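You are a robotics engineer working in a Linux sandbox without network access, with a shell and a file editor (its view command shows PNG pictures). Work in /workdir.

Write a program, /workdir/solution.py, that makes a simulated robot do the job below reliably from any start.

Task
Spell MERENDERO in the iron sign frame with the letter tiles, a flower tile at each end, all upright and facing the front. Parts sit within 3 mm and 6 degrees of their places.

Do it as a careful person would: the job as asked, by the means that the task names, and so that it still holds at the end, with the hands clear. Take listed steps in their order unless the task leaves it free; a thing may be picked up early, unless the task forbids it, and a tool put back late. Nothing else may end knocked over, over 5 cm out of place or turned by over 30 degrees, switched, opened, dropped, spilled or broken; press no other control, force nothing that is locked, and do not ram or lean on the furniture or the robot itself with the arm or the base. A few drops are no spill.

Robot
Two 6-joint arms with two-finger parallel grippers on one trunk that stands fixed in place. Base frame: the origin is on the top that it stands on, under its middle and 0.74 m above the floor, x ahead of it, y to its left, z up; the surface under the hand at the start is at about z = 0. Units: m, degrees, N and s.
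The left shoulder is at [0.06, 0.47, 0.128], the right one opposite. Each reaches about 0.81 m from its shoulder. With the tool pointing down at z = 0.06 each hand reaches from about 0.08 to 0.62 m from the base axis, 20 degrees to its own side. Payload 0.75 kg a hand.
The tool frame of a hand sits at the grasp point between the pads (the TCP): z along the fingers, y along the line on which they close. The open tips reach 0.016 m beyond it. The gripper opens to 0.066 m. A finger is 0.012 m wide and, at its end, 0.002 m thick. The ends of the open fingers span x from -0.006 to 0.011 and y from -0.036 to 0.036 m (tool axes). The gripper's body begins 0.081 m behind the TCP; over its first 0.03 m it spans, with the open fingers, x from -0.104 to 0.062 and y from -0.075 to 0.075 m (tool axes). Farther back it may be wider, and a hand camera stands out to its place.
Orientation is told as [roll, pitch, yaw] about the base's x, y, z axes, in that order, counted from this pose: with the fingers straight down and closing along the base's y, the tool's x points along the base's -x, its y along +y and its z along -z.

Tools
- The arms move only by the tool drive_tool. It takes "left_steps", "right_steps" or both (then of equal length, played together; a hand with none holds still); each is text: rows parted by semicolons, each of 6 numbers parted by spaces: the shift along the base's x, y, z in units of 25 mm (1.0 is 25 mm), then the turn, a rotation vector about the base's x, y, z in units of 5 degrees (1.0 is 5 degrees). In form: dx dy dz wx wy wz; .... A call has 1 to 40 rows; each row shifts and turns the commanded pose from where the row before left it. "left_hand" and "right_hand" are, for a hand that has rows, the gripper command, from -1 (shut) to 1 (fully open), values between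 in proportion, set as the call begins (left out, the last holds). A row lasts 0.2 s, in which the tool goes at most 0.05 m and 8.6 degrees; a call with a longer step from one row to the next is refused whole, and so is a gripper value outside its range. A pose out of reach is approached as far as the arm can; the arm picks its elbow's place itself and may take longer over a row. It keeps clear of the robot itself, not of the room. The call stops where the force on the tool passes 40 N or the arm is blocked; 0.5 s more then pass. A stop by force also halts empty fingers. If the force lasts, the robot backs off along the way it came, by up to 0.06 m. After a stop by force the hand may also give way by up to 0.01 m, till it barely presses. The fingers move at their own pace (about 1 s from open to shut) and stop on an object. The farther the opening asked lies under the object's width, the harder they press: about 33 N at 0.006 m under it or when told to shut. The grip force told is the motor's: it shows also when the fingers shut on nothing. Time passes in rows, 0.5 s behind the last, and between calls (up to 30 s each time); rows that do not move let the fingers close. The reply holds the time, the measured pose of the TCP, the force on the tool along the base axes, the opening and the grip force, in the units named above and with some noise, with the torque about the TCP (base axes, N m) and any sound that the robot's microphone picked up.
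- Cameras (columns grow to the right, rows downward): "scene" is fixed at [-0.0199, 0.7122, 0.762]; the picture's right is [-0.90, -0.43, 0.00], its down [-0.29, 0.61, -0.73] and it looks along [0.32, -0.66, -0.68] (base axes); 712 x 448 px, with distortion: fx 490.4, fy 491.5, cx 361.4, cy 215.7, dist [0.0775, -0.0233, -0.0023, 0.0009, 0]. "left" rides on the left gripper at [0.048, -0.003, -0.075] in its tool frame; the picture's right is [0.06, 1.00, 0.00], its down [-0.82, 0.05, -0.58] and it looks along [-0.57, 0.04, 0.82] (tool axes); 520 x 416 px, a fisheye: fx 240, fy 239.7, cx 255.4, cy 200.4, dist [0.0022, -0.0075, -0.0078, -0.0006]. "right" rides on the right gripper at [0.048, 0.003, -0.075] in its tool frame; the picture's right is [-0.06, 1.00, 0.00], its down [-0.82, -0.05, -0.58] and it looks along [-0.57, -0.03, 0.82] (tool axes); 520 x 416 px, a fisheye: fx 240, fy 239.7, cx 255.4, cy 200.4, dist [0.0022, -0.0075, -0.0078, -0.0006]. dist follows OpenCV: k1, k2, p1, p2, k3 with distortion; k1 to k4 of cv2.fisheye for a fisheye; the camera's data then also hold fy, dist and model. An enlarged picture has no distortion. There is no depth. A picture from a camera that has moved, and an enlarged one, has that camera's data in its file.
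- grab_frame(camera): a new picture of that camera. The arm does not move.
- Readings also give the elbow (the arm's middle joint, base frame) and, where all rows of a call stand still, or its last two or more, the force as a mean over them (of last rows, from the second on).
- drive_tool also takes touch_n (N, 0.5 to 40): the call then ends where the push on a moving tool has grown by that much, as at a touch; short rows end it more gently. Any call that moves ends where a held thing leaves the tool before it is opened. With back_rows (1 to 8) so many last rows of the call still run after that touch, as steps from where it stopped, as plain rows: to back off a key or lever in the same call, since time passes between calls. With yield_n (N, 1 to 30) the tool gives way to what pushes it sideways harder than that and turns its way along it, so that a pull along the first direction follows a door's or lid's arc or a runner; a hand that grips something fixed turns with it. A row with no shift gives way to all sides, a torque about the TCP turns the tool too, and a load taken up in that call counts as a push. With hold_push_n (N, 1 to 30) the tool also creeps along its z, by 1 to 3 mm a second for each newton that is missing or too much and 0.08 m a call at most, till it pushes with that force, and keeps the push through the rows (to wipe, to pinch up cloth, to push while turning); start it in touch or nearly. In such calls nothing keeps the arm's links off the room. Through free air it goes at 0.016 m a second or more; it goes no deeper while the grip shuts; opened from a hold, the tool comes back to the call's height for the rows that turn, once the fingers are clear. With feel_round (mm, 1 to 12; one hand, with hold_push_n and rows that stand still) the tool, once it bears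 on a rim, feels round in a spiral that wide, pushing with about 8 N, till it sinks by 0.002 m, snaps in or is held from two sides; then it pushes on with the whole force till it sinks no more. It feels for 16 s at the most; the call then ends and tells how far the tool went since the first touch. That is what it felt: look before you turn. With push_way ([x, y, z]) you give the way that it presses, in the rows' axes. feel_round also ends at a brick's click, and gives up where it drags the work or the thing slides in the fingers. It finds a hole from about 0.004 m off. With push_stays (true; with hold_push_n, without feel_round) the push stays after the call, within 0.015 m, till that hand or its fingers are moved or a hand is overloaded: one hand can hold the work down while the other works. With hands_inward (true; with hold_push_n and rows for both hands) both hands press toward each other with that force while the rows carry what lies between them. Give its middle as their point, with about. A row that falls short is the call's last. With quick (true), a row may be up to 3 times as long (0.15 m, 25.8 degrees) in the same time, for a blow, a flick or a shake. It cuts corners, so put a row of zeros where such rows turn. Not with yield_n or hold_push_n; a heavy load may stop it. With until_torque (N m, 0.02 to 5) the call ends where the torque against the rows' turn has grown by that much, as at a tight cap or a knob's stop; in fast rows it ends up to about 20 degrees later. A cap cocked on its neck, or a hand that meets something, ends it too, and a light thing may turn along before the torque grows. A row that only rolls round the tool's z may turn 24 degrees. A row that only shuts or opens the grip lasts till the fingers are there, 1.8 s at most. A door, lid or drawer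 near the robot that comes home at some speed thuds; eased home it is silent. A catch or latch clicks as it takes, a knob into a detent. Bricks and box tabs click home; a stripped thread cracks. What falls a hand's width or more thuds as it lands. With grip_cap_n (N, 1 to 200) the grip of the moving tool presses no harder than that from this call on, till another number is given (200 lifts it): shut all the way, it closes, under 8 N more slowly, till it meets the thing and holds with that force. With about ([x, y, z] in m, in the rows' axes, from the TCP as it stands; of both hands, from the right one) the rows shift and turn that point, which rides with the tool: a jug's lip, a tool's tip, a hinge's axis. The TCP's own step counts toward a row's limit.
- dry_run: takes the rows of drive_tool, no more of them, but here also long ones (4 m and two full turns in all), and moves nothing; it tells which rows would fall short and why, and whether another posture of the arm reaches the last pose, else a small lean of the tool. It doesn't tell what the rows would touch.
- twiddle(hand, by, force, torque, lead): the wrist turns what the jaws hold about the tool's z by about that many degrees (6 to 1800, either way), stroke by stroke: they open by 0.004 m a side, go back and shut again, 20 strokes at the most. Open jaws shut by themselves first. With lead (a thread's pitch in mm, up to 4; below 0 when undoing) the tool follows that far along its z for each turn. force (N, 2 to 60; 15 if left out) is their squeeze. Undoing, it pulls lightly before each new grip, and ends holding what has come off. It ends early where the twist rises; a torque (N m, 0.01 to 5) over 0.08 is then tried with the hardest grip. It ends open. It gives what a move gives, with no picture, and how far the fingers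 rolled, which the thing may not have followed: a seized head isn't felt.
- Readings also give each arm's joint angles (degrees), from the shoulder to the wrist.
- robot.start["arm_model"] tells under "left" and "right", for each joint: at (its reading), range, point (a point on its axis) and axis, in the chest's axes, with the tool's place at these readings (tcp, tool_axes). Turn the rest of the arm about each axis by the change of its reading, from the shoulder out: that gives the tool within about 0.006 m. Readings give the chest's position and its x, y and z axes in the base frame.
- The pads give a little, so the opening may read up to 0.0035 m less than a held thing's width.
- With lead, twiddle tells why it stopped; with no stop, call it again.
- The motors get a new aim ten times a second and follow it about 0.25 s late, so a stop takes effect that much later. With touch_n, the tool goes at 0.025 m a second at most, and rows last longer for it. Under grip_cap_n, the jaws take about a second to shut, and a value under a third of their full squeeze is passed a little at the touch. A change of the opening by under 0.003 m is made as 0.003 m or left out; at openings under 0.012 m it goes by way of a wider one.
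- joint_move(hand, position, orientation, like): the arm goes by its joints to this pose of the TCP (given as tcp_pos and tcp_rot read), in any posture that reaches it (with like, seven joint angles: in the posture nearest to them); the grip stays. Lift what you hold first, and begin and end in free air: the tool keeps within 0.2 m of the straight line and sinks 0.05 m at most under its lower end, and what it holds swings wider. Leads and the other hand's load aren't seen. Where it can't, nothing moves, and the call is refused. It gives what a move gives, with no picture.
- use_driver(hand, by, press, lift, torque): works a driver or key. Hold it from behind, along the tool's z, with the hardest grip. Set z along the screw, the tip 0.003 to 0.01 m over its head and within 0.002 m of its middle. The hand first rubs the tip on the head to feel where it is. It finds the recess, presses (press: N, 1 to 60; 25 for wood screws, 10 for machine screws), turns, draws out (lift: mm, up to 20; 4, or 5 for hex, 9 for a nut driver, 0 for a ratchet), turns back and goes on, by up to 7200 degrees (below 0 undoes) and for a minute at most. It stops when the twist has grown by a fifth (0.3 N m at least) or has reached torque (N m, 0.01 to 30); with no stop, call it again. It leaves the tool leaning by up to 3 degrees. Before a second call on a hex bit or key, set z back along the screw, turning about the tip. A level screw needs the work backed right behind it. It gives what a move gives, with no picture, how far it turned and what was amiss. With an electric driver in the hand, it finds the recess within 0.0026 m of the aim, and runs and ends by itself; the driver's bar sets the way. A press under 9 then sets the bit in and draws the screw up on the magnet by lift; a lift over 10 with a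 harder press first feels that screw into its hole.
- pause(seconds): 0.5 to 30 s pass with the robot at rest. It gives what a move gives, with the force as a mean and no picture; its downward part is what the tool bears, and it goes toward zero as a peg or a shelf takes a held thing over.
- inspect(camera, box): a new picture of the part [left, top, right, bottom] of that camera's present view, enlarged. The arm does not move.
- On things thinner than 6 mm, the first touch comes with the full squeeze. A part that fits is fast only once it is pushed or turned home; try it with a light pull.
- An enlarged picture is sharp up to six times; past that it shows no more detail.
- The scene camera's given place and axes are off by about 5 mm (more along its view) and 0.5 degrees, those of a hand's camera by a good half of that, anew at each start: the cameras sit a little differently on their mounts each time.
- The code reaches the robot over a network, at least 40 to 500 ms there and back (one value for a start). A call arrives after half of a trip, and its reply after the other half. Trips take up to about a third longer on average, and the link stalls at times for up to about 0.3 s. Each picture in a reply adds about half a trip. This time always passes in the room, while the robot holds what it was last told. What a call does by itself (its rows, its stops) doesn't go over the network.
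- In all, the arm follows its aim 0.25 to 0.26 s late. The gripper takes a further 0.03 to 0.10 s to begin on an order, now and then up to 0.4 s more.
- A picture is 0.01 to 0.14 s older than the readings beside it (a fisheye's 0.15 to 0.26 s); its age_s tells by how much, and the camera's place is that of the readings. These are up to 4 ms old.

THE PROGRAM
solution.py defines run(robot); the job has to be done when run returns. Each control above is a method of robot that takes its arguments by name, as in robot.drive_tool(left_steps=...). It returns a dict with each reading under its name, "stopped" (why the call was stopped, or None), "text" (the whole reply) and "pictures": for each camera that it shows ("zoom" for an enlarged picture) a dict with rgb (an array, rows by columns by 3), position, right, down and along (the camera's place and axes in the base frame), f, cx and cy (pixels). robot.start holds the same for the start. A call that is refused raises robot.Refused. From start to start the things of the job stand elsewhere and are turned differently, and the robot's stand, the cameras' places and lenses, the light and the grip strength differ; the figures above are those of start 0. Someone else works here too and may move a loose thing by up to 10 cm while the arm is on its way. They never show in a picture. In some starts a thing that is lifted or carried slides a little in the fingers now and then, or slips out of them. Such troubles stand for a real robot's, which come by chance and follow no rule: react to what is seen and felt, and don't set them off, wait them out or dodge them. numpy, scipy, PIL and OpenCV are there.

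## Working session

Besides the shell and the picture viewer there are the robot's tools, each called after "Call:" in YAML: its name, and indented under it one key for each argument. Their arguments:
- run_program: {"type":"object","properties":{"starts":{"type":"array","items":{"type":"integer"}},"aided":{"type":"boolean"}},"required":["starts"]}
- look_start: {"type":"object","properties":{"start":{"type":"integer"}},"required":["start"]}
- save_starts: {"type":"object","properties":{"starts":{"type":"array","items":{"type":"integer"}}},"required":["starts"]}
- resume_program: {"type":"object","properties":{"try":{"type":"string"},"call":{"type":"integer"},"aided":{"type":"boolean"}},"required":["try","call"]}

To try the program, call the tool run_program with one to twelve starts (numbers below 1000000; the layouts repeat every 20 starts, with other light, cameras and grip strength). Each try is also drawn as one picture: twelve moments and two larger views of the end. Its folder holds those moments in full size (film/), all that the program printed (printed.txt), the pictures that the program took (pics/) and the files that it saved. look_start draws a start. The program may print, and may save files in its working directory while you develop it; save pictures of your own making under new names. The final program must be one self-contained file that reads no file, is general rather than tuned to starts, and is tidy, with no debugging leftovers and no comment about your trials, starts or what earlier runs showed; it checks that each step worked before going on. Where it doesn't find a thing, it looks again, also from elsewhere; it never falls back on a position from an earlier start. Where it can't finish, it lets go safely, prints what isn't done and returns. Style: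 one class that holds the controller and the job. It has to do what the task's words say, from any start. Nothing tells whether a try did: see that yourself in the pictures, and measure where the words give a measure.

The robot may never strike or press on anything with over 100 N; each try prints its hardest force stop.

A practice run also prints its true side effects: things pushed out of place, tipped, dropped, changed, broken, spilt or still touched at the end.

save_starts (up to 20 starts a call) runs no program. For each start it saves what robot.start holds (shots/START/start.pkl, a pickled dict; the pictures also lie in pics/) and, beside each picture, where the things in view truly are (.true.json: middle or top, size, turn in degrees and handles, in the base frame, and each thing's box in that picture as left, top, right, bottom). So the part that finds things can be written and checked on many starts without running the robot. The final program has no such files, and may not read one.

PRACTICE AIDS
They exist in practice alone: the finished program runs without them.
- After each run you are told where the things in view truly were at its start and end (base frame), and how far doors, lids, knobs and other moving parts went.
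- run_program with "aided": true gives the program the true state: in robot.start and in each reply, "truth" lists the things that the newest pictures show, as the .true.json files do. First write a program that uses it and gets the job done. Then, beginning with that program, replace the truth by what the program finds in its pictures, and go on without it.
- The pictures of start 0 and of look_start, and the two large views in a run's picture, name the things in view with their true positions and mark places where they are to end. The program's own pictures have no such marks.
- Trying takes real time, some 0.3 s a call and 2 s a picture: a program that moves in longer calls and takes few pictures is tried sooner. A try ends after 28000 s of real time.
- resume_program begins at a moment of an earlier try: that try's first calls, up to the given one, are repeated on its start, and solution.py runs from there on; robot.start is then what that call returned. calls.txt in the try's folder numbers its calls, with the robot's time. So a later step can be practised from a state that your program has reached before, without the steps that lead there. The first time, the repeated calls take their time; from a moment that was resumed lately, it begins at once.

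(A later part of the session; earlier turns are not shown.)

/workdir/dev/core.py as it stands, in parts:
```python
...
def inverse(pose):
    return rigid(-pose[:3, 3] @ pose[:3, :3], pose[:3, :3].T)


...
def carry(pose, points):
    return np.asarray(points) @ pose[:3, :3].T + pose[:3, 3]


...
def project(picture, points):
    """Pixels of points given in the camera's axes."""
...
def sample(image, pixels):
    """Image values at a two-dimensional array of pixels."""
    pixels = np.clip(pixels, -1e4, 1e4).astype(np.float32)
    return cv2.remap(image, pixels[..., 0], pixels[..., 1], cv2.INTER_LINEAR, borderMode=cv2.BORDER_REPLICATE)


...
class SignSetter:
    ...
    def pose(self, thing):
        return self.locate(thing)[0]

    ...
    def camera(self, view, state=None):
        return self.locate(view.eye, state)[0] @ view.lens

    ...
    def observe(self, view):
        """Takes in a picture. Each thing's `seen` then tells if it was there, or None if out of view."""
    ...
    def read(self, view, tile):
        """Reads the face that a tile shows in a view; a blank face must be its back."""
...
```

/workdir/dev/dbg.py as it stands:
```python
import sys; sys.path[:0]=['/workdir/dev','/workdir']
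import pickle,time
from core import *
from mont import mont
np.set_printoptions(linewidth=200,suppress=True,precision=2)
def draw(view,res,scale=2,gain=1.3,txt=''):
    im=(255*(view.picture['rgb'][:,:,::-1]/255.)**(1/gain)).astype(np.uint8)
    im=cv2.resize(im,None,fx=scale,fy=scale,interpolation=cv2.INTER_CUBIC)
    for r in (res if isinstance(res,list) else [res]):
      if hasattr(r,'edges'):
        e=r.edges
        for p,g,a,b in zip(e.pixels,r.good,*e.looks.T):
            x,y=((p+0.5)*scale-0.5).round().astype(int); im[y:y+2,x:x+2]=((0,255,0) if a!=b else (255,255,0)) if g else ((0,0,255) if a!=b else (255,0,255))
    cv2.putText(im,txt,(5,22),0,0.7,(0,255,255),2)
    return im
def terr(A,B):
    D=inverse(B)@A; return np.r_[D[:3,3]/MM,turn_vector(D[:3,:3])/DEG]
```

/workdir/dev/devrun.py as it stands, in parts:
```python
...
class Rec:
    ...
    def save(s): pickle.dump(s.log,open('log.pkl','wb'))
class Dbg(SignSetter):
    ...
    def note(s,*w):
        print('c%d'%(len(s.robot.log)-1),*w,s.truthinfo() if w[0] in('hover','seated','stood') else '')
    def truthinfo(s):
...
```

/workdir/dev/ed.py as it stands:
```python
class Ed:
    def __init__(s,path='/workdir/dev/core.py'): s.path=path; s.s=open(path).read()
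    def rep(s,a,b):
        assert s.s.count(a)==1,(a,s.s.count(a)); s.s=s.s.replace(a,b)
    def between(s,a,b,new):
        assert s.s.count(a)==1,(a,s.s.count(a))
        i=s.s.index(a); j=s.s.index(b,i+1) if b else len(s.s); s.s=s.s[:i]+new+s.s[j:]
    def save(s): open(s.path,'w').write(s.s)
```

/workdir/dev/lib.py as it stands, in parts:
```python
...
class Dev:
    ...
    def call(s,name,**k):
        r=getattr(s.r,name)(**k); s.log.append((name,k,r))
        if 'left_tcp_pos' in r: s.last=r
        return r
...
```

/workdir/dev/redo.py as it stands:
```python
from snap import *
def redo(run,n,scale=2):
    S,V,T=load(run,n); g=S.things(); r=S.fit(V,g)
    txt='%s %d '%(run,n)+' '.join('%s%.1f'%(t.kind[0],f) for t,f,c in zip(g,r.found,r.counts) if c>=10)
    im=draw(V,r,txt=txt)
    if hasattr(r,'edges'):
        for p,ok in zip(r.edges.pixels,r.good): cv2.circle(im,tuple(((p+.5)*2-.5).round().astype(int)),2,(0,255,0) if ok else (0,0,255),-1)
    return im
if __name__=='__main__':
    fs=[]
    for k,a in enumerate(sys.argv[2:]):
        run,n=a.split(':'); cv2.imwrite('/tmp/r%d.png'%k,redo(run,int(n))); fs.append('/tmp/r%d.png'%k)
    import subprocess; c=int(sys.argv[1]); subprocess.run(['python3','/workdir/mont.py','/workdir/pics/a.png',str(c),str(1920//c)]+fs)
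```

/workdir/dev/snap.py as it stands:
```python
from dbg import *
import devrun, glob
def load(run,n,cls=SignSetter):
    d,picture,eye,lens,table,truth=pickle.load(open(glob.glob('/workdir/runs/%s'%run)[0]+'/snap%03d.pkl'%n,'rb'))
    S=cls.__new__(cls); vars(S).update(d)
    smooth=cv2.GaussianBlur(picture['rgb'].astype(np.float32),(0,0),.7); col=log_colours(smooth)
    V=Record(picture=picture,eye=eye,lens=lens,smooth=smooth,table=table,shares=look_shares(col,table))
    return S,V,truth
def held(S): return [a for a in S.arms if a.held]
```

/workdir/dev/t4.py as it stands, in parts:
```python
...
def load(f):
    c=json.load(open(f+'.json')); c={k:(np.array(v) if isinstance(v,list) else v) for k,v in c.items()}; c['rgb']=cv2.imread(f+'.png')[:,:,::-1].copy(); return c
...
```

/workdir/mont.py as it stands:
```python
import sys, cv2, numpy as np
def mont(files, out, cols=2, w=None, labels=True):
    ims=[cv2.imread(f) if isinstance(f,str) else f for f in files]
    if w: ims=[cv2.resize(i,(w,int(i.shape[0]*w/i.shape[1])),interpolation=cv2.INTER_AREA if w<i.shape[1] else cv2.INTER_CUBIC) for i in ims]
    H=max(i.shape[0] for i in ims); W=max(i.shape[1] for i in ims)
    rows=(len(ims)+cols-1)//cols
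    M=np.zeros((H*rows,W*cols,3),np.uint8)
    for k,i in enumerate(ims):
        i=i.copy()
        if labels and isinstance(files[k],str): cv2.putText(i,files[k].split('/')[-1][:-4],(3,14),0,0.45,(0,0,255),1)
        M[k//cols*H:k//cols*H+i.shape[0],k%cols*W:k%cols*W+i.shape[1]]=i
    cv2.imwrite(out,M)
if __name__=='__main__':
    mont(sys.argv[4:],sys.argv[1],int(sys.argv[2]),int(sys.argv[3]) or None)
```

```bash
cd /workdir/runs; for s in 1 2 10; do echo == $s; grep -v '^ ' 012_start$s/notes.txt | tail -14; ls 012_start$s/ov* | tail -1; done; echo; grep -v '^ ' 012_start6/notes.txt | tail -8;  ls 012_start6/ov* | tail -1; cd ..; python3 mont.py pics/a.png 4 480 $(for s in 1 2 10 6; do ls runs/012_start$s/ov* | tail -4 ; done)
```

```text
== 1
c12 margin 113.99999999999997 
plan 3.4s
c28 MOVE * 0 right [2] False 
c40 witness 0.42 [ 0.34 -0.9   0.26] 
c44 load None 1.0 True 0.0068 
c44 load None 1.0 True 0.0068 
Traceback (most recent call last):
core.Setback: the held tile was not seen
012_start1/ov018.jpg
== 2
c50 sink 31 [-0.72  0.01 35.06] 
c51 sink 20 [-1.18 -0.35 21.61] 
c52 sink 7 [-0.74 -0.45  9.44] 
c53 sink 1 [-1.2  -0.23  2.91] 
c57 seated True 0.98 True [ 0.11 -0.31  0.55] TRUE-est [ 0.16 -1.87 -0.08] tilt 0 rel [ 0.67  1.55 -0.05] esttilt [-0.19 -0.09]
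plan 0.1s
c57 MOVE * 10 left [5] True 
c69 frame True 1.0 True 
c69 witness 0.3 [0.01 0.97 0.24] 
c72 frame True 0.98 True 
c73 load None 0.0 True 0.0067 
c73 load None 0.0 True 0.0067 
Traceback (most recent call last):
core.Setback: the held tile was not seen
012_start2/ov026.jpg
== 10
c40 again [ 2.15 -2.03 50.82] 
c41 sink 34 [ 1.26  0.19 35.19] 
c42 sink 20 [ 1.44  0.27 21.25] 
c43 sink 6 [1.06 0.27 4.59] 
c47 seated True 0.96 True [ 0.08  0.02 -0.72] TRUE-est [ 2.11 -7.55  0.98] tilt 0 rel [-0.    0.01  1.22] esttilt [-0.12 -0.04]
plan 0.1s
c47 MOVE R 3 left [3] True 
c58 frame True 0.65 True 
c58 witness 0.42 [ 0.34 -0.9   0.27] 
c61 frame True 0.89 False 
c62 load None 0.67 False 0.0068 
c62 load None 0.83 True 0.0068 
Traceback (most recent call last):
core.Setback: the held tile was not seen
012_start10/ov023.jpg

c329 MOVE R 3 right [34] True 
c341 frame True 0.93 True 
c341 witness 0.3 [-0.    0.97  0.26] 
c344 frame True 0.99 True 
c345 load None 1.0 True 0.0069 
c345 load None 1.0 True 0.0069 
Traceback (most recent call last):
core.Setback: the held tile was not seen
012_start6/ov105.jpg
```

View /workdir/pics/a.png

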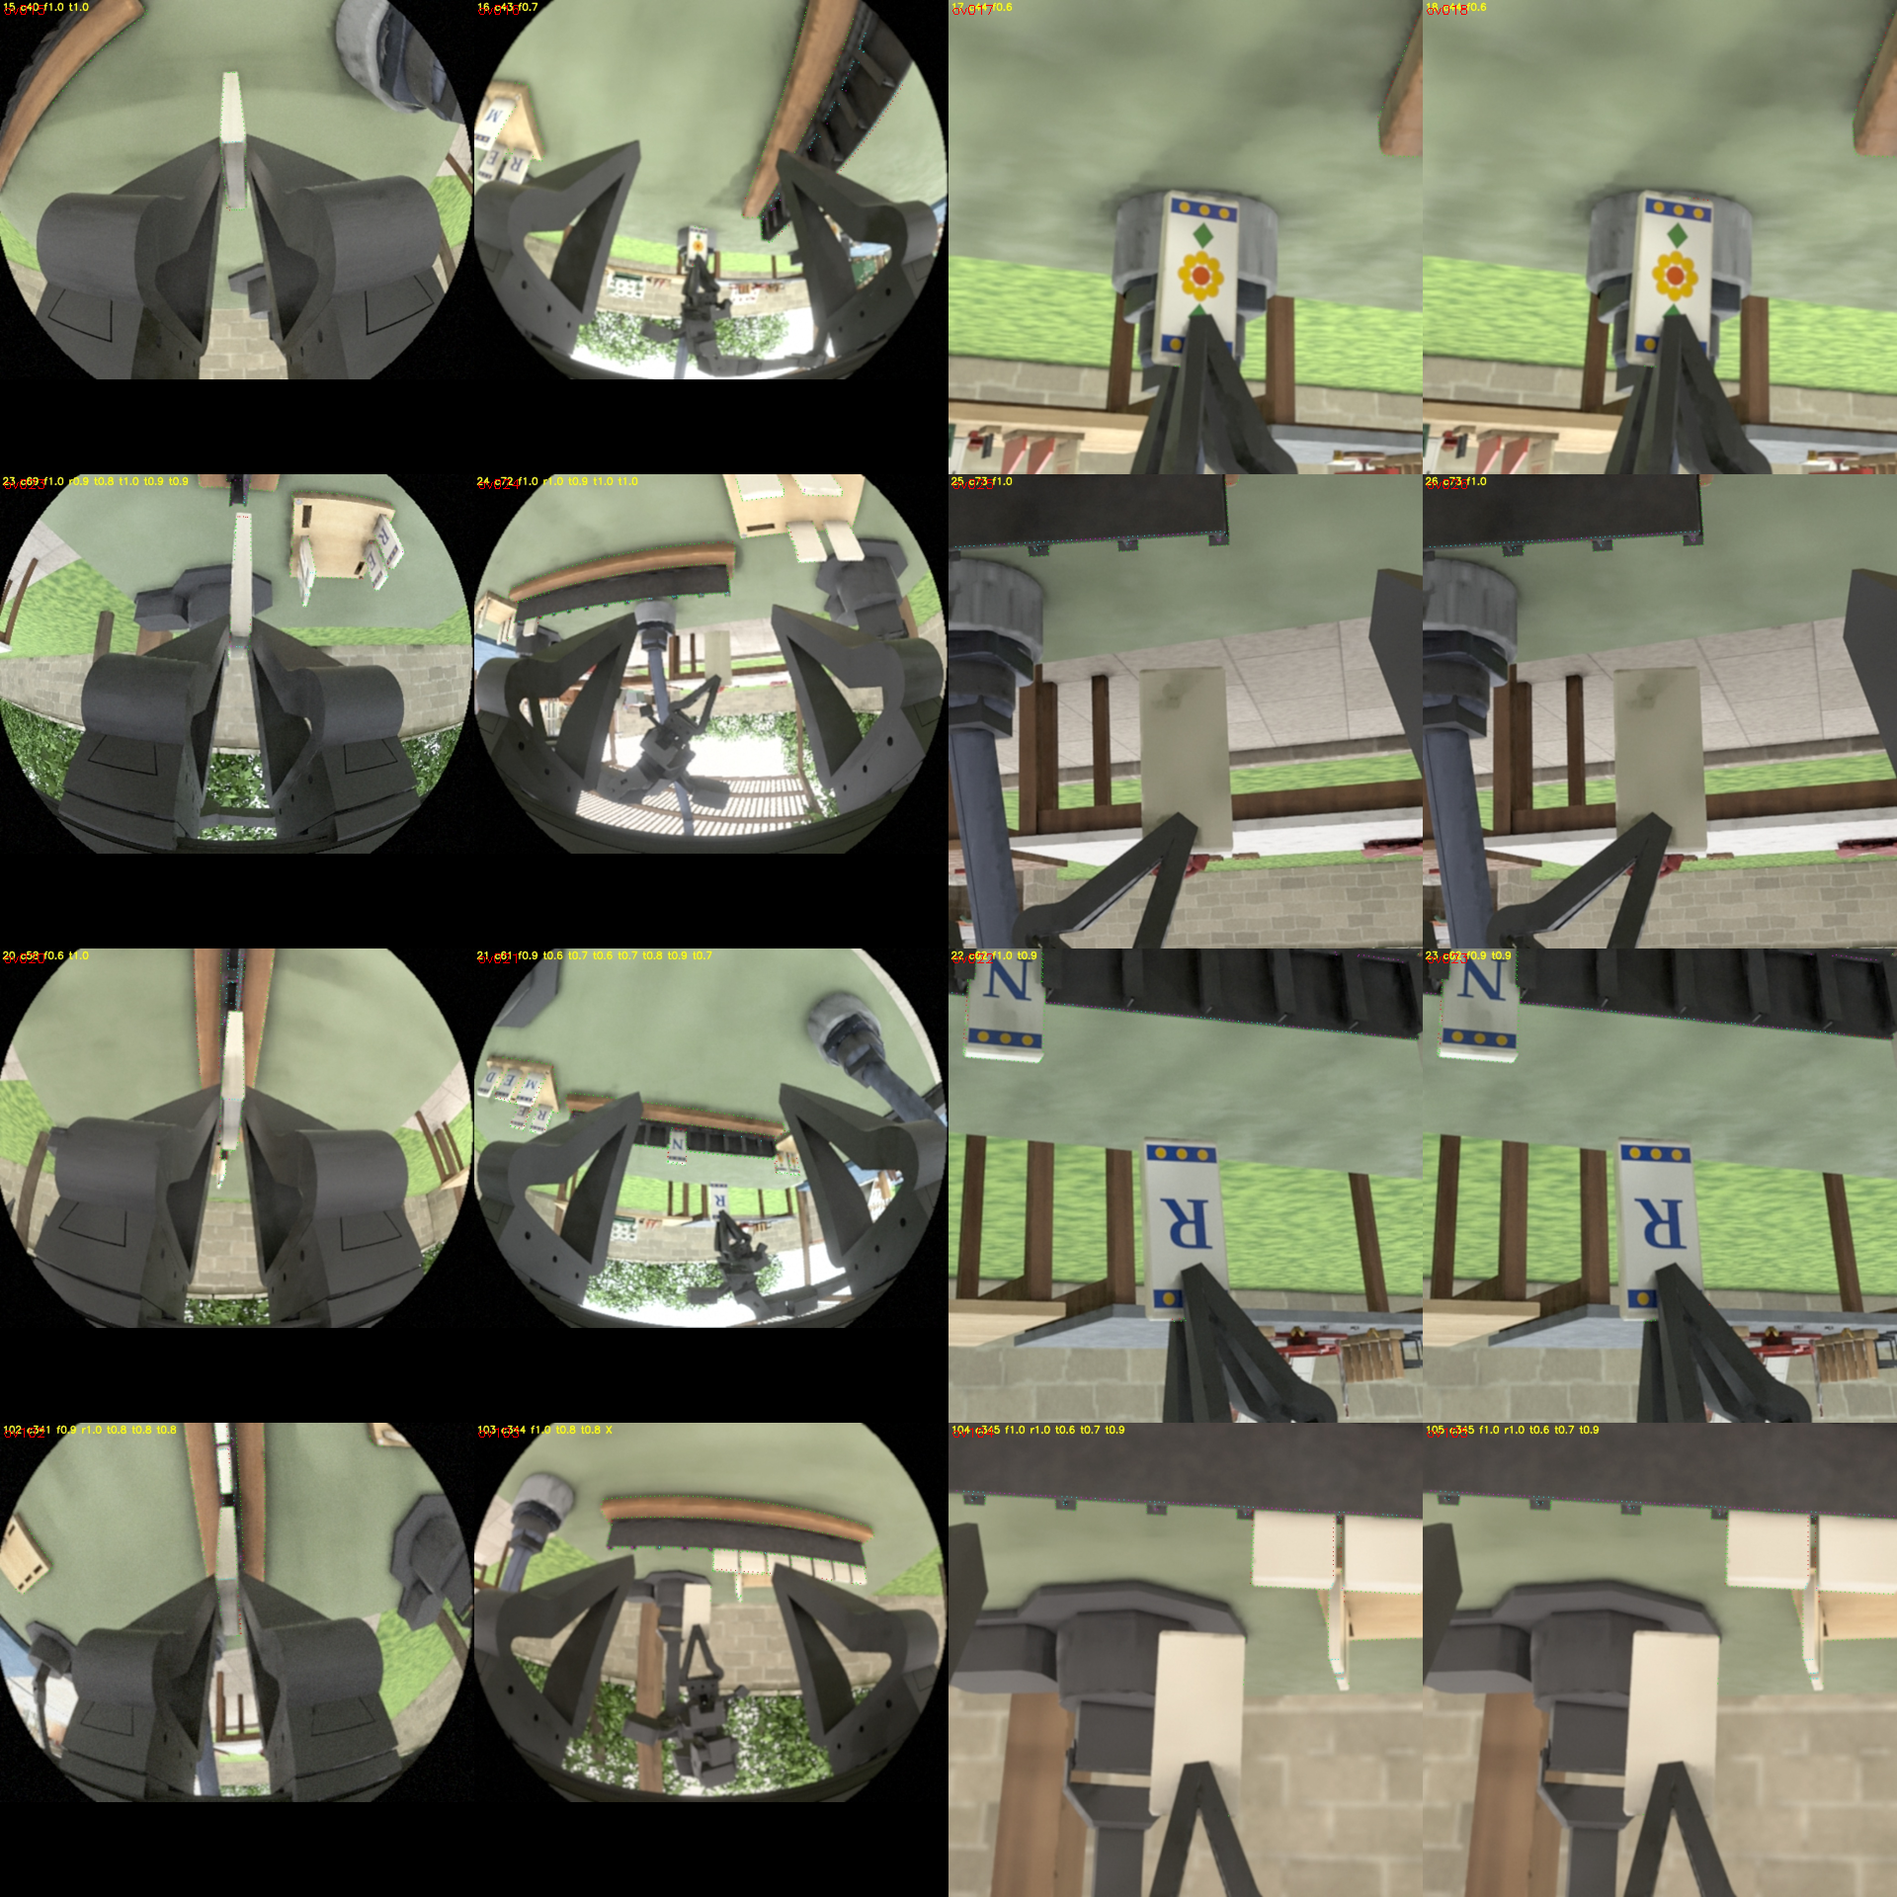

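```bash
cd /workdir/runs; for s in 8 9; do echo == $s; grep -v '^plan' 012_start$s/notes.txt | cut -c1-150 | grep -v 'frame True' | awk '{printf "%s", ($2=="sink"? " |" $3 " " $4 $5 " " $6 " " $7 : "\n" $0)}' | grep -v seated | head -70; done
```

```text
== 8

c12 margin 93.0 
c20 MOVE N 5 left [3] True 
c31 witness 0.42 [ 0.59 -0.7   0.41] 
c35 load True 0.69 True 0.0068 
c35 load True 0.66 True 0.0068 
c38 load True 0.95 True 0.0068 
c39 hover [ 4.   -2.13 48.13] TRUE-est [ 0.02 -0.19 -0.95] tilt 0 rel [ 0.62  0.45 -0.62] esttilt [-1.19  0.32]
c40 again [-0.21 -2.27 47.7 ]  |34 [-0.010.34 34.33]  |19 [0.57 -0.1 20.75] |6 [0.10.6 5.73]  |1 [0.050.49 2.88] 
c48 MOVE M 1 right [35] True 
c60 witness 0.3 [-0.63  0.73  0.26] 
c64 load False 0.12 False 0.0067 
c64 load True 0.93 False 0.0067 
c67 load True 0.97 True 0.0067 
c68 hover [ 0.92 -0.14 49.83] TRUE-est [-0.21 -0.32 -0.65] tilt 1 rel [-0.27  1.55 -0.32] esttilt [-1.    0.16] |34 [-1.21-0.17 35.13]  |20 [-1.610.3 21. ] |6 [-1.430.71 7.06]  |1 [-1.310.56 1.19] 
c76 MOVE R 3 left [2] True 
c88 witness 0.42 [ 0.61 -0.75  0.26] 
c92 load True 0.74 False 0.0068 
c92 load True 0.78 False 0.0068 
c95 load True 0.94 True 0.0068 
c96 hover [ 2.16 -1.76 48.56] TRUE-est [ 0.01 -0.36 -0.43] tilt 1 rel [ 0.35  0.26 -0.05] esttilt [-0.43 -0.06] |34 [0.2 0.51 34.07] |19 [0.16 0.91 19.4 |4 [0.281. 4.68] 
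c103 MOVE E 4 right [34] True 
c115 witness 0.42 [-0.84 -0.48  0.26] 
c119 load True 0.74 False 0.0068 
c119 load True 0.7 False 0.0068 
c122 load True 0.98 True 0.0068 
c123 hover [ 2.14 -0.66 50.57] TRUE-est [-0.67 -0.64 -0.51] tilt 1 rel [ 0.1   0.24 -0.07] esttilt [-0.87  0.13] |34 [-0.35-0.19 34.51]  |20 [-0.48-0.08 20.05]  |5 [-0.9-0.05 5. ]
c130 MOVE E 2 left [2] True 
c142 witness 0.42 [ 0.61 -0.75  0.26] 
c146 load True 0.59 False 0.0068 
c146 load True 0.6 False 0.0068 
c149 load False 0.46 True 0.0068 
c149 load True 0.52 True 0.0068 
c150 hover [ 1.45 -1.37 50.4 ] TRUE-est [-0.41 -0.3  -0.36] tilt 3 rel [0.12 1.43 0.1 ] esttilt [-0.62  0.64] |34 [1.85 0.03 35.12] |20 [1.88 -0.47 20.57] |6 [1.86 1.08 14.83] |1 [2.04 1.14 13.22]
c158 MOVE D 6 right [34] True 
c170 witness 0.42 [-0.84 -0.47  0.27] 
c174 load True 0.74 False 0.0068 
c174 load True 0.81 True 0.0068 
c177 load True 0.96 True 0.0068 
c178 hover [ 0.01 -2.55 50.05] TRUE-est [-0.37 -0.52 -0.99] tilt 1 rel [-0.45 -0.46 -0.54] esttilt [-0.92  0.36] |34 [0.27 0.11 32.16] |17 [0.01 0.09 17.23] |2 [-0.450.14 1.56] 
c185 MOVE * 0 left [2] True 
c197 witness 0.55 [ 0.59 -0.69  0.43] 
c201 load True 0.58 True 0.0068 
c201 load True 0.55 True 0.0068 
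c204 load True 0.86 True 0.0068 
c205 hover [ 2.44 -1.45 49.84] TRUE-est [ 0.13 -0.05 -0.83] tilt 1 rel [ 0.32  2.44 -0.32] esttilt [-1.67  0.29] |34 [0.22 -0.44 33.81] |19 [0.57 -0.23 18.45] |3 [0.78 -0.12 3.79]
c212 MOVE E 7 right [34] True 
c223 witness 0.55 [-0.83  0.49  0.26] 
c227 load True 0.91 True 0.0068 
c230 load True 0.94 True 0.0068 
c231 hover [-1.53  0.34 52.36] TRUE-est [-1.03 -0.13 -1.3 ] tilt 2 rel [-0.93 -0.21 -0.8 ] esttilt [3.19 0.26] |34 [0.4 -0.15 33.14] |18 [0.07 -0.26 18.14] |3 [-0.01-0.29 3.35] 
c238 MOVE R 8 right [34] True 
c249 witness 0.42 [-0.83  0.49  0.26] 
c253 load True 0.95 True 0.0068 
c256 load True 0.94 True 0.0068 
c257 hover [ 0.87 -1.34 50.66] TRUE-est [-0.12  0.36 -0.69] tilt 0 rel [-0.46 -0.49 -0.16] esttilt [0.44 0.16] |34 [0.24 -0.32 33.95] |19 [0.15 -0.21 19.16] |4 [0.04 -0.1 4.58]
c264 MOVE O 9 left [2] False 
c276 witness 0.42 [0.59 0.68 0.44] 
c280 load True 0.88 True 0.0068 
c282 down [-0.45 -2.12  1.67] [ 0.14 -0.34  0.  ] 
c286 stood True 0.76 TRUE-est [0.99 2.19 0.48] tilt 0 rel [0.18 3.11 0.98] esttilt [-0.04  0.04]
c286 MOVE O 9 right [34] True 
c300 witness 0.42 [-0.83  0.48  0.28] 
c304 load True 0.96 True 0.0068 
c307 load True 0.96 True 0.0068 
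c308 hover [-0.67 -1.06 50.54] TRUE-est [-1.01  0.86 -0.5 ] tilt 1 rel [-0.71 -0.41 -0.02] esttilt [ 2.12 -0.06] |34 [-0.42-0.27 34.42]  |19 [-0.55-0.16 19.84]  |5 [-0.39-0.02 5.34]  |1 [-0.760.02 1.45] 
c316 MOVE * 10 left [2] False 
c328 witness 0.42 [0.59 0.68 0.44] 
c332 load True 0.85 True 0.0068 
c334 down [ 0.46 -1.37  2.  ] [ 0.03 -0.31  0.08] 
== 9

c12 margin 38.5 
c24 MOVE N 5 left [34] True 
c35 witness 0.42 [-0.32 -0.91  0.26] 
c39 load True 0.86 False 0.0068 
c39 load True 0.85 False 0.0068 
c42 load True 0.91 True 0.0068 
c43 hover [ 1.17 -1.82 51.08] TRUE-est [-0.14 -3.33  0.38] tilt 2 rel [-0.42 -0.32  0.42] esttilt [0.11 0.08] |34 [0.99 0.19 37.39] |31 [1.04 0.19 31.02] |16 [1.31 0.11 16.42] |1 [0.66 -0.16 3.95]
c51 MOVE E 7 left [34] True 
c62 witness 0.42 [-0.32 -0.91  0.28] 
c66 load False 0.47 False 0.0068 
c66 load True 0.76 True 0.0068 
c69 load True 0.64 False 0.0068 
c69 load True 0.92 True 0.0068 
c70 hover [-0.39 -1.94 49.08] TRUE-est [-0.35 -4.14 -0.49] tilt 6 rel [-0.42 -0.37 -0.39] esttilt [5.75 0.43] |34 [-0.12-0.07 32.41]  |17 [-0.29-0.56 17.42]  |2 [-0.30.15 2.02] 
c77 MOVE D 6 right [2] True 
c89 witness 0.3 [0.34 0.91 0.24] 
c93 load True 0.98 True 0.0068 
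c96 load True 0.88 True 0.0068 
c97 hover [ 0.14 -1.22 47.37] TRUE-est [ 0.68 -3.59 -1.  ] tilt 1 rel [ 0.25 -0.87 -0.86] esttilt [1.21 0.  ] |34 [-0.40.81 31.65]  |17 [-0.240.5 15.13]  |1 [-0.120.37 0.38] 
c104 MOVE R 8 left [34] True 
c116 witness 0.42 [-0.34 -0.91  0.25] 
c120 load True 0.83 False 0.0068 
c120 load True 0.89 True 0.0068 
c123 load True 0.67 True 0.0068 
c123 load True 0.71 True 0.0068 
c124 hover [-0.98 -1.75 51.83] TRUE-est [ -0.06  -3.68 -10.4 ] tilt 2 rel [ -0.51  -0.89 -10.32] esttilt [-1.3   0.47] |34 [-0.120.41 31.13]  |16 [0.35 0.18 15.32] |1 [-0.08-0.58 9.79]  |1 [-0.08-0.58 9.79] 
c132 MOVE O 9 left [2] True 
c143 witness 0.3 [-0.34 -0.9   0.27] 
c147 load True 0.78 True 0.0068 
c150 load True 0.92 True 0.0068 
c151 hover [ 1.13 -0.91 49.74] TRUE-est [ 0.23 -4.24 -0.31] tilt 2 rel [ 0.23 -1.01 -0.23] esttilt [ 1.38 -0.3 ] |34 [-0.060.55 31.21]  |16 [0.31 0.24 15.58] |1 [0.08 -0.27 0.07]
c158 MOVE * 10 left [2] True 
c169 witness 0.3 [-0.32 -0.91  0.27] 
c173 load True 0.81 True 0.0068 
c176 load True 0.98 True 0.0068 
c177 hover [ 0.25 -1.71 49.92] TRUE-est [-0.07 -3.14 -0.48] tilt 1 rel [-0.07  0.15 -0.42] esttilt [0.44 0.05] |34 [0.52 0.14 32.56] |18 [0.5 -0.07 17.7 |3 [0.07 -0.08 2.73]
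c184 MOVE E 4 right [34] True 
c196 witness 0.42 [0.63 0.74 0.26] 
c200 load True 0.88 True 0.0068 
c203 load True 0.7 True 0.0068 
c204 hover [-0.89 -3.   49.43] TRUE-est [ 1.63 -2.71 -1.05] tilt 1 rel [ 1.14 -0.01 -0.92] esttilt [1.45 0.42] |34 [-0.29-0.12 33.19]  |18 [-1.38-0.25 17.12]  |2 [-0.91-0.24 1.46] 
c211 MOVE R 3 right [2] True 
c223 witness 0.42 [0.33 0.9  0.27] 
c227 load True 0.88 True 0.0068 
c230 load True 0.88 True 0.0068 
c231 hover [-0.4  -3.01 49.55] TRUE-est [ 0.79 -3.23 -1.18] tilt 1 rel [ 0.38 -0.1  -1.04] esttilt [1.31 0.58] |34 [-0.170.21 33.26]  |18 [-0.230.04 18.31]  |3 [-0.350.46 3.17] 
c238 MOVE E 2 right [2] True 
c249 witness 0.42 [0.33 0.91 0.25] 
c253 load True 0.98 True 0.0068 
c256 load True 0.85 True 0.0068 
c257 hover [-1.49 -1.13 50.85] TRUE-est [ 1.73 -2.04 -0.49] tilt 1 rel [ 1.16  0.98 -0.34] esttilt [1.01 0.38] |34 [-1.050.57 33.16]  |18 [-0.840.5 17.79]  |3 [-0.450.29 2.22] 
c264 MOVE M 1 right [2] True 
c275 witness 0.42 [0.33 0.91 0.25] 
c279 load True 0.94 False 0.0068 
c279 load True 0.94 False 0.0068 
c282 load True 0.88 True 0.0068 
c283 hover [-1.04 -0.96 50.58] TRUE-est [ 0.53 -2.59 -1.24] tilt 0 rel [ 0.    0.38 -1.08] esttilt [ 0.51 -0.09] |34 [0.16 0.23 33.9 |19 [0.37 0.7 19.04] |4 [-0.1-0.11 4.13] 
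c290 MOVE * 0 left [34] False 
c302 witness 0.42 [-0.5  -0.59  0.63] 
c306 load True 0.97 True 0.0068 
c308 down [-0.15 -1.47  1.25] [-0.19  0.44  0.22] 
c312 stood True 0.79 TRUE-est [ 1.86 -3.86  0.5 ] tilt 0 rel [ 0.83 -0.74  0.68] esttilt [ 0.06 -0.09]
c312 MOVE * 0 right [2] True 
c324 witness 0.42 [0.33 0.91 0.25] 
c328 load True 0.97 True 0.0068 
c331 load True 0.98 True 0.0068 
c332 hover [-1.57 -2.19 50.96] TRUE-est [ 1.37 -0.96 -0.63] tilt 1 rel [ 1.    1.6  -0.45] esttilt [1.4  0.07] |34 [-0.230.55 33.49]  |18 [-0.070.27 18.49]  |3 [-0.210.24 2.98] 
```

```bash
cd /workdir/dev; cat > find.py <<'EOF'
# find.py run call... -> snapshot numbers (via index file)
import sys,glob,pickle,os
EOF
python3 - <<'EOF'
from ed import Ed
e=Ed('/workdir/dev/devrun.py')
e.rep("print('c%d'%(len(s.robot.log)-1),*w,","print('c%d/%d'%(len(s.robot.log)-1,s.n-1),*w,")
e.save()
EOF
python3 - <<'EOF'
import pickle,glob,cv2,numpy as np
for run in ('012_start9','012_start8'):
    log=pickle.load(open(f'/workdir/runs/{run}/log.pkl','rb'))
    pics={i:list(r['pictures'].values())[0]['rgb'] for i,(n,k,r) in enumerate(log) if i and r['pictures']}
    out=[]
    for f in sorted(glob.glob(f'/workdir/runs/{run}/snap*.pkl'))[:60]:
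        p=pickle.load(open(f,'rb'))[1]['rgb']
        out+=['%d:c%d'%(int(f[-7:-4]),i) for i,q in pics.items() if q.shape==p.shape and (q[::50,::50]==p[::50,::50]).all()]
    print(run,' '.join(out))
EOF
```

```text
012_start9 0:c8 1:c6 2:c7 3:c11 4:c12 5:c15 6:c16 7:c19 8:c20 9:c23 10:c24 11:c27 12:c30 13:c35 14:c38 15:c39 16:c39 17:c42 18:c43 19:c51 20:c54 21:c57 22:c62 23:c65 24:c66 25:c66 26:c69 27:c69 28:c70 29:c77 30:c80 31:c83 32:c89 33:c92 34:c93 35:c96 36:c97 37:c104 38:c108 39:c111 40:c116 41:c119 42:c120 43:c120 44:c123 45:c123 46:c124 47:c132 48:c135 49:c138 50:c143 51:c146 52:c147 53:c150 54:c151 55:c158 56:c161 57:c164 58:c169 59:c172
012_start8 0:c8 1:c6 2:c7 3:c11 4:c12 5:c15 6:c16 7:c19 8:c20 9:c23 10:c26 11:c31 12:c34 13:c35 14:c35 15:c38 16:c39 17:c48 18:c52 19:c55 20:c60 21:c63 22:c64 23:c64 24:c67 25:c68 26:c76 27:c80 28:c83 29:c88 30:c91 31:c92 32:c92 33:c95 34:c96 35:c103 36:c106 37:c109 38:c115 39:c118 40:c119 41:c119 42:c122 43:c123 44:c130 45:c134 46:c137 47:c142 48:c145 49:c146 50:c146 51:c149 52:c149 53:c150 54:c158 55:c161 56:c164 57:c170 58:c173 59:c174
```

```bash
cd /workdir/dev; python3 redo.py 4 012_start9:40 012_start9:43 012_start9:44 012_start9:46 012_start9:24 012_start9:26 012_start8:13 012_start8:22 012_start8:49 012_start8:51 012_start8:40 012_start8:31
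```

```text
(no output)
```

View /workdir/pics/a.png

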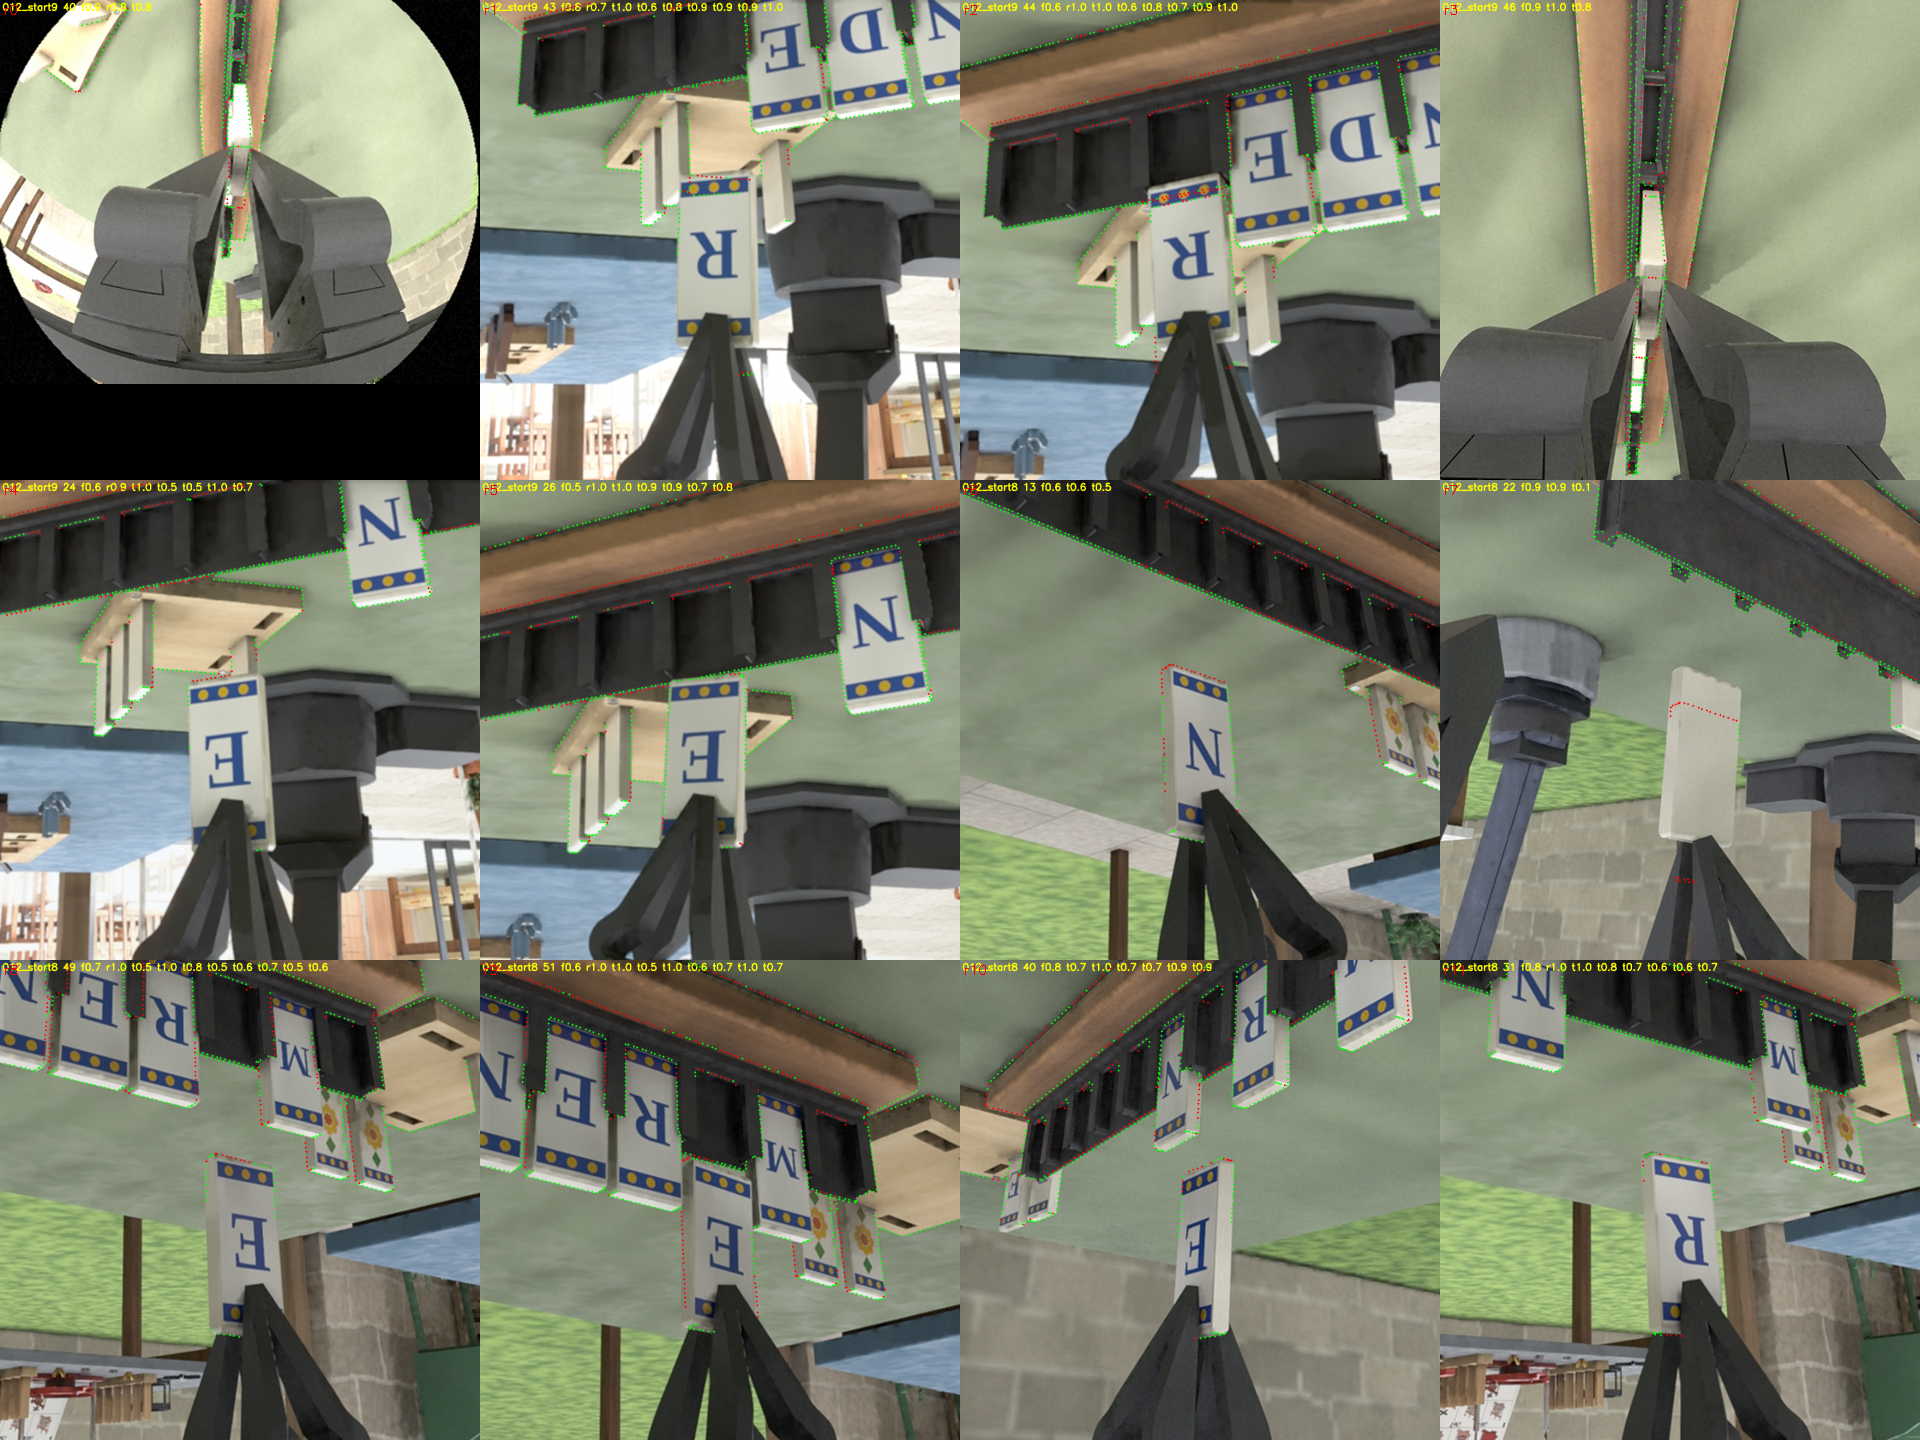

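```bash
cd /workdir/dev; cat > t20.py <<'EOF'
from snap import *
G=np.array([[(x,-4,z) for x in np.arange(-20,20.01,.25)] for z in np.arange(40,-40.01,-.25)])*MM
acc={}
for run in ('012_start9','012_start8','012_start6','012_start10'):
  for n in range(5,12):
    S,V,T=load(run,n)
    if V.picture.get('model')=='fisheye': continue
    S.observe(V)
    for t in S.tiles:
        if t.parent is None or t.parent.kind!='rack': continue
        S.read(V,t); P=S.pose(t); C=S.camera(V)
        if carry(inverse(P),C[:3,3])[1]>0 or t.scores.max()<.8 or not t.seen: continue
        im=sample(V.picture['rgb'],project(V.picture,carry(inverse(C)@P,G)))
        acc.setdefault(ALPHABET[t.scores.argmax()],[]).append(im)
rows=[np.hstack([np.mean(v,0).astype(np.uint8) for v in acc.values()])]
rows.append(np.hstack([np.mean(v,0).astype(np.uint8)[::-1,::-1] for v in acc.values()]))
cv2.imwrite('/workdir/pics/a.png',np.vstack(rows)[:,:,::-1])
allm=np.mean([np.mean(v,0) for v in acc.values()],0)[...,0]
z=np.arange(40,-40.01,-.25); pr=allm[:,[24,25,26,60,61,100,101,135,136]].mean(1)
d=np.gradient(pr); print([ (z[i],round(d[i],1)) for i in range(1,len(z)-1) if abs(d[i])>4 and abs(d[i])>=abs(d[i-1]) and abs(d[i])>abs(d[i+1])])
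for k,v in acc.items():
    m=np.mean(v,0)[...,2 if k=='*' else 0][80:241,20:141]; w=np.maximum(np.percentile(m,80)-m-15,0)
    print(k,len(v),(w.sum(1)@z[80:241]/w.sum()).round(2),(w.sum(0)@np.arange(-15,15.1,.25)/w.sum()).round(2))
EOF
python3 t20.py
```

```text
[(np.float64(38.75), np.float64(-4.1)), (np.float64(36.25), np.float64(-5.4)), (np.float64(33.5), np.float64(-27.3)), (np.float64(26.75), np.float64(25.8)), (np.float64(-24.75), np.float64(-4.2)), (np.float64(-27.75), np.float64(8.0))]
N 4 0.86 -0.29
O 4 -0.48 0.34
R 8 -2.61 -0.14
* 10 -0.43 -0.12
M 4 1.46 0.36
E 12 -1.35 -2.63
D 4 1.75 0.15
```

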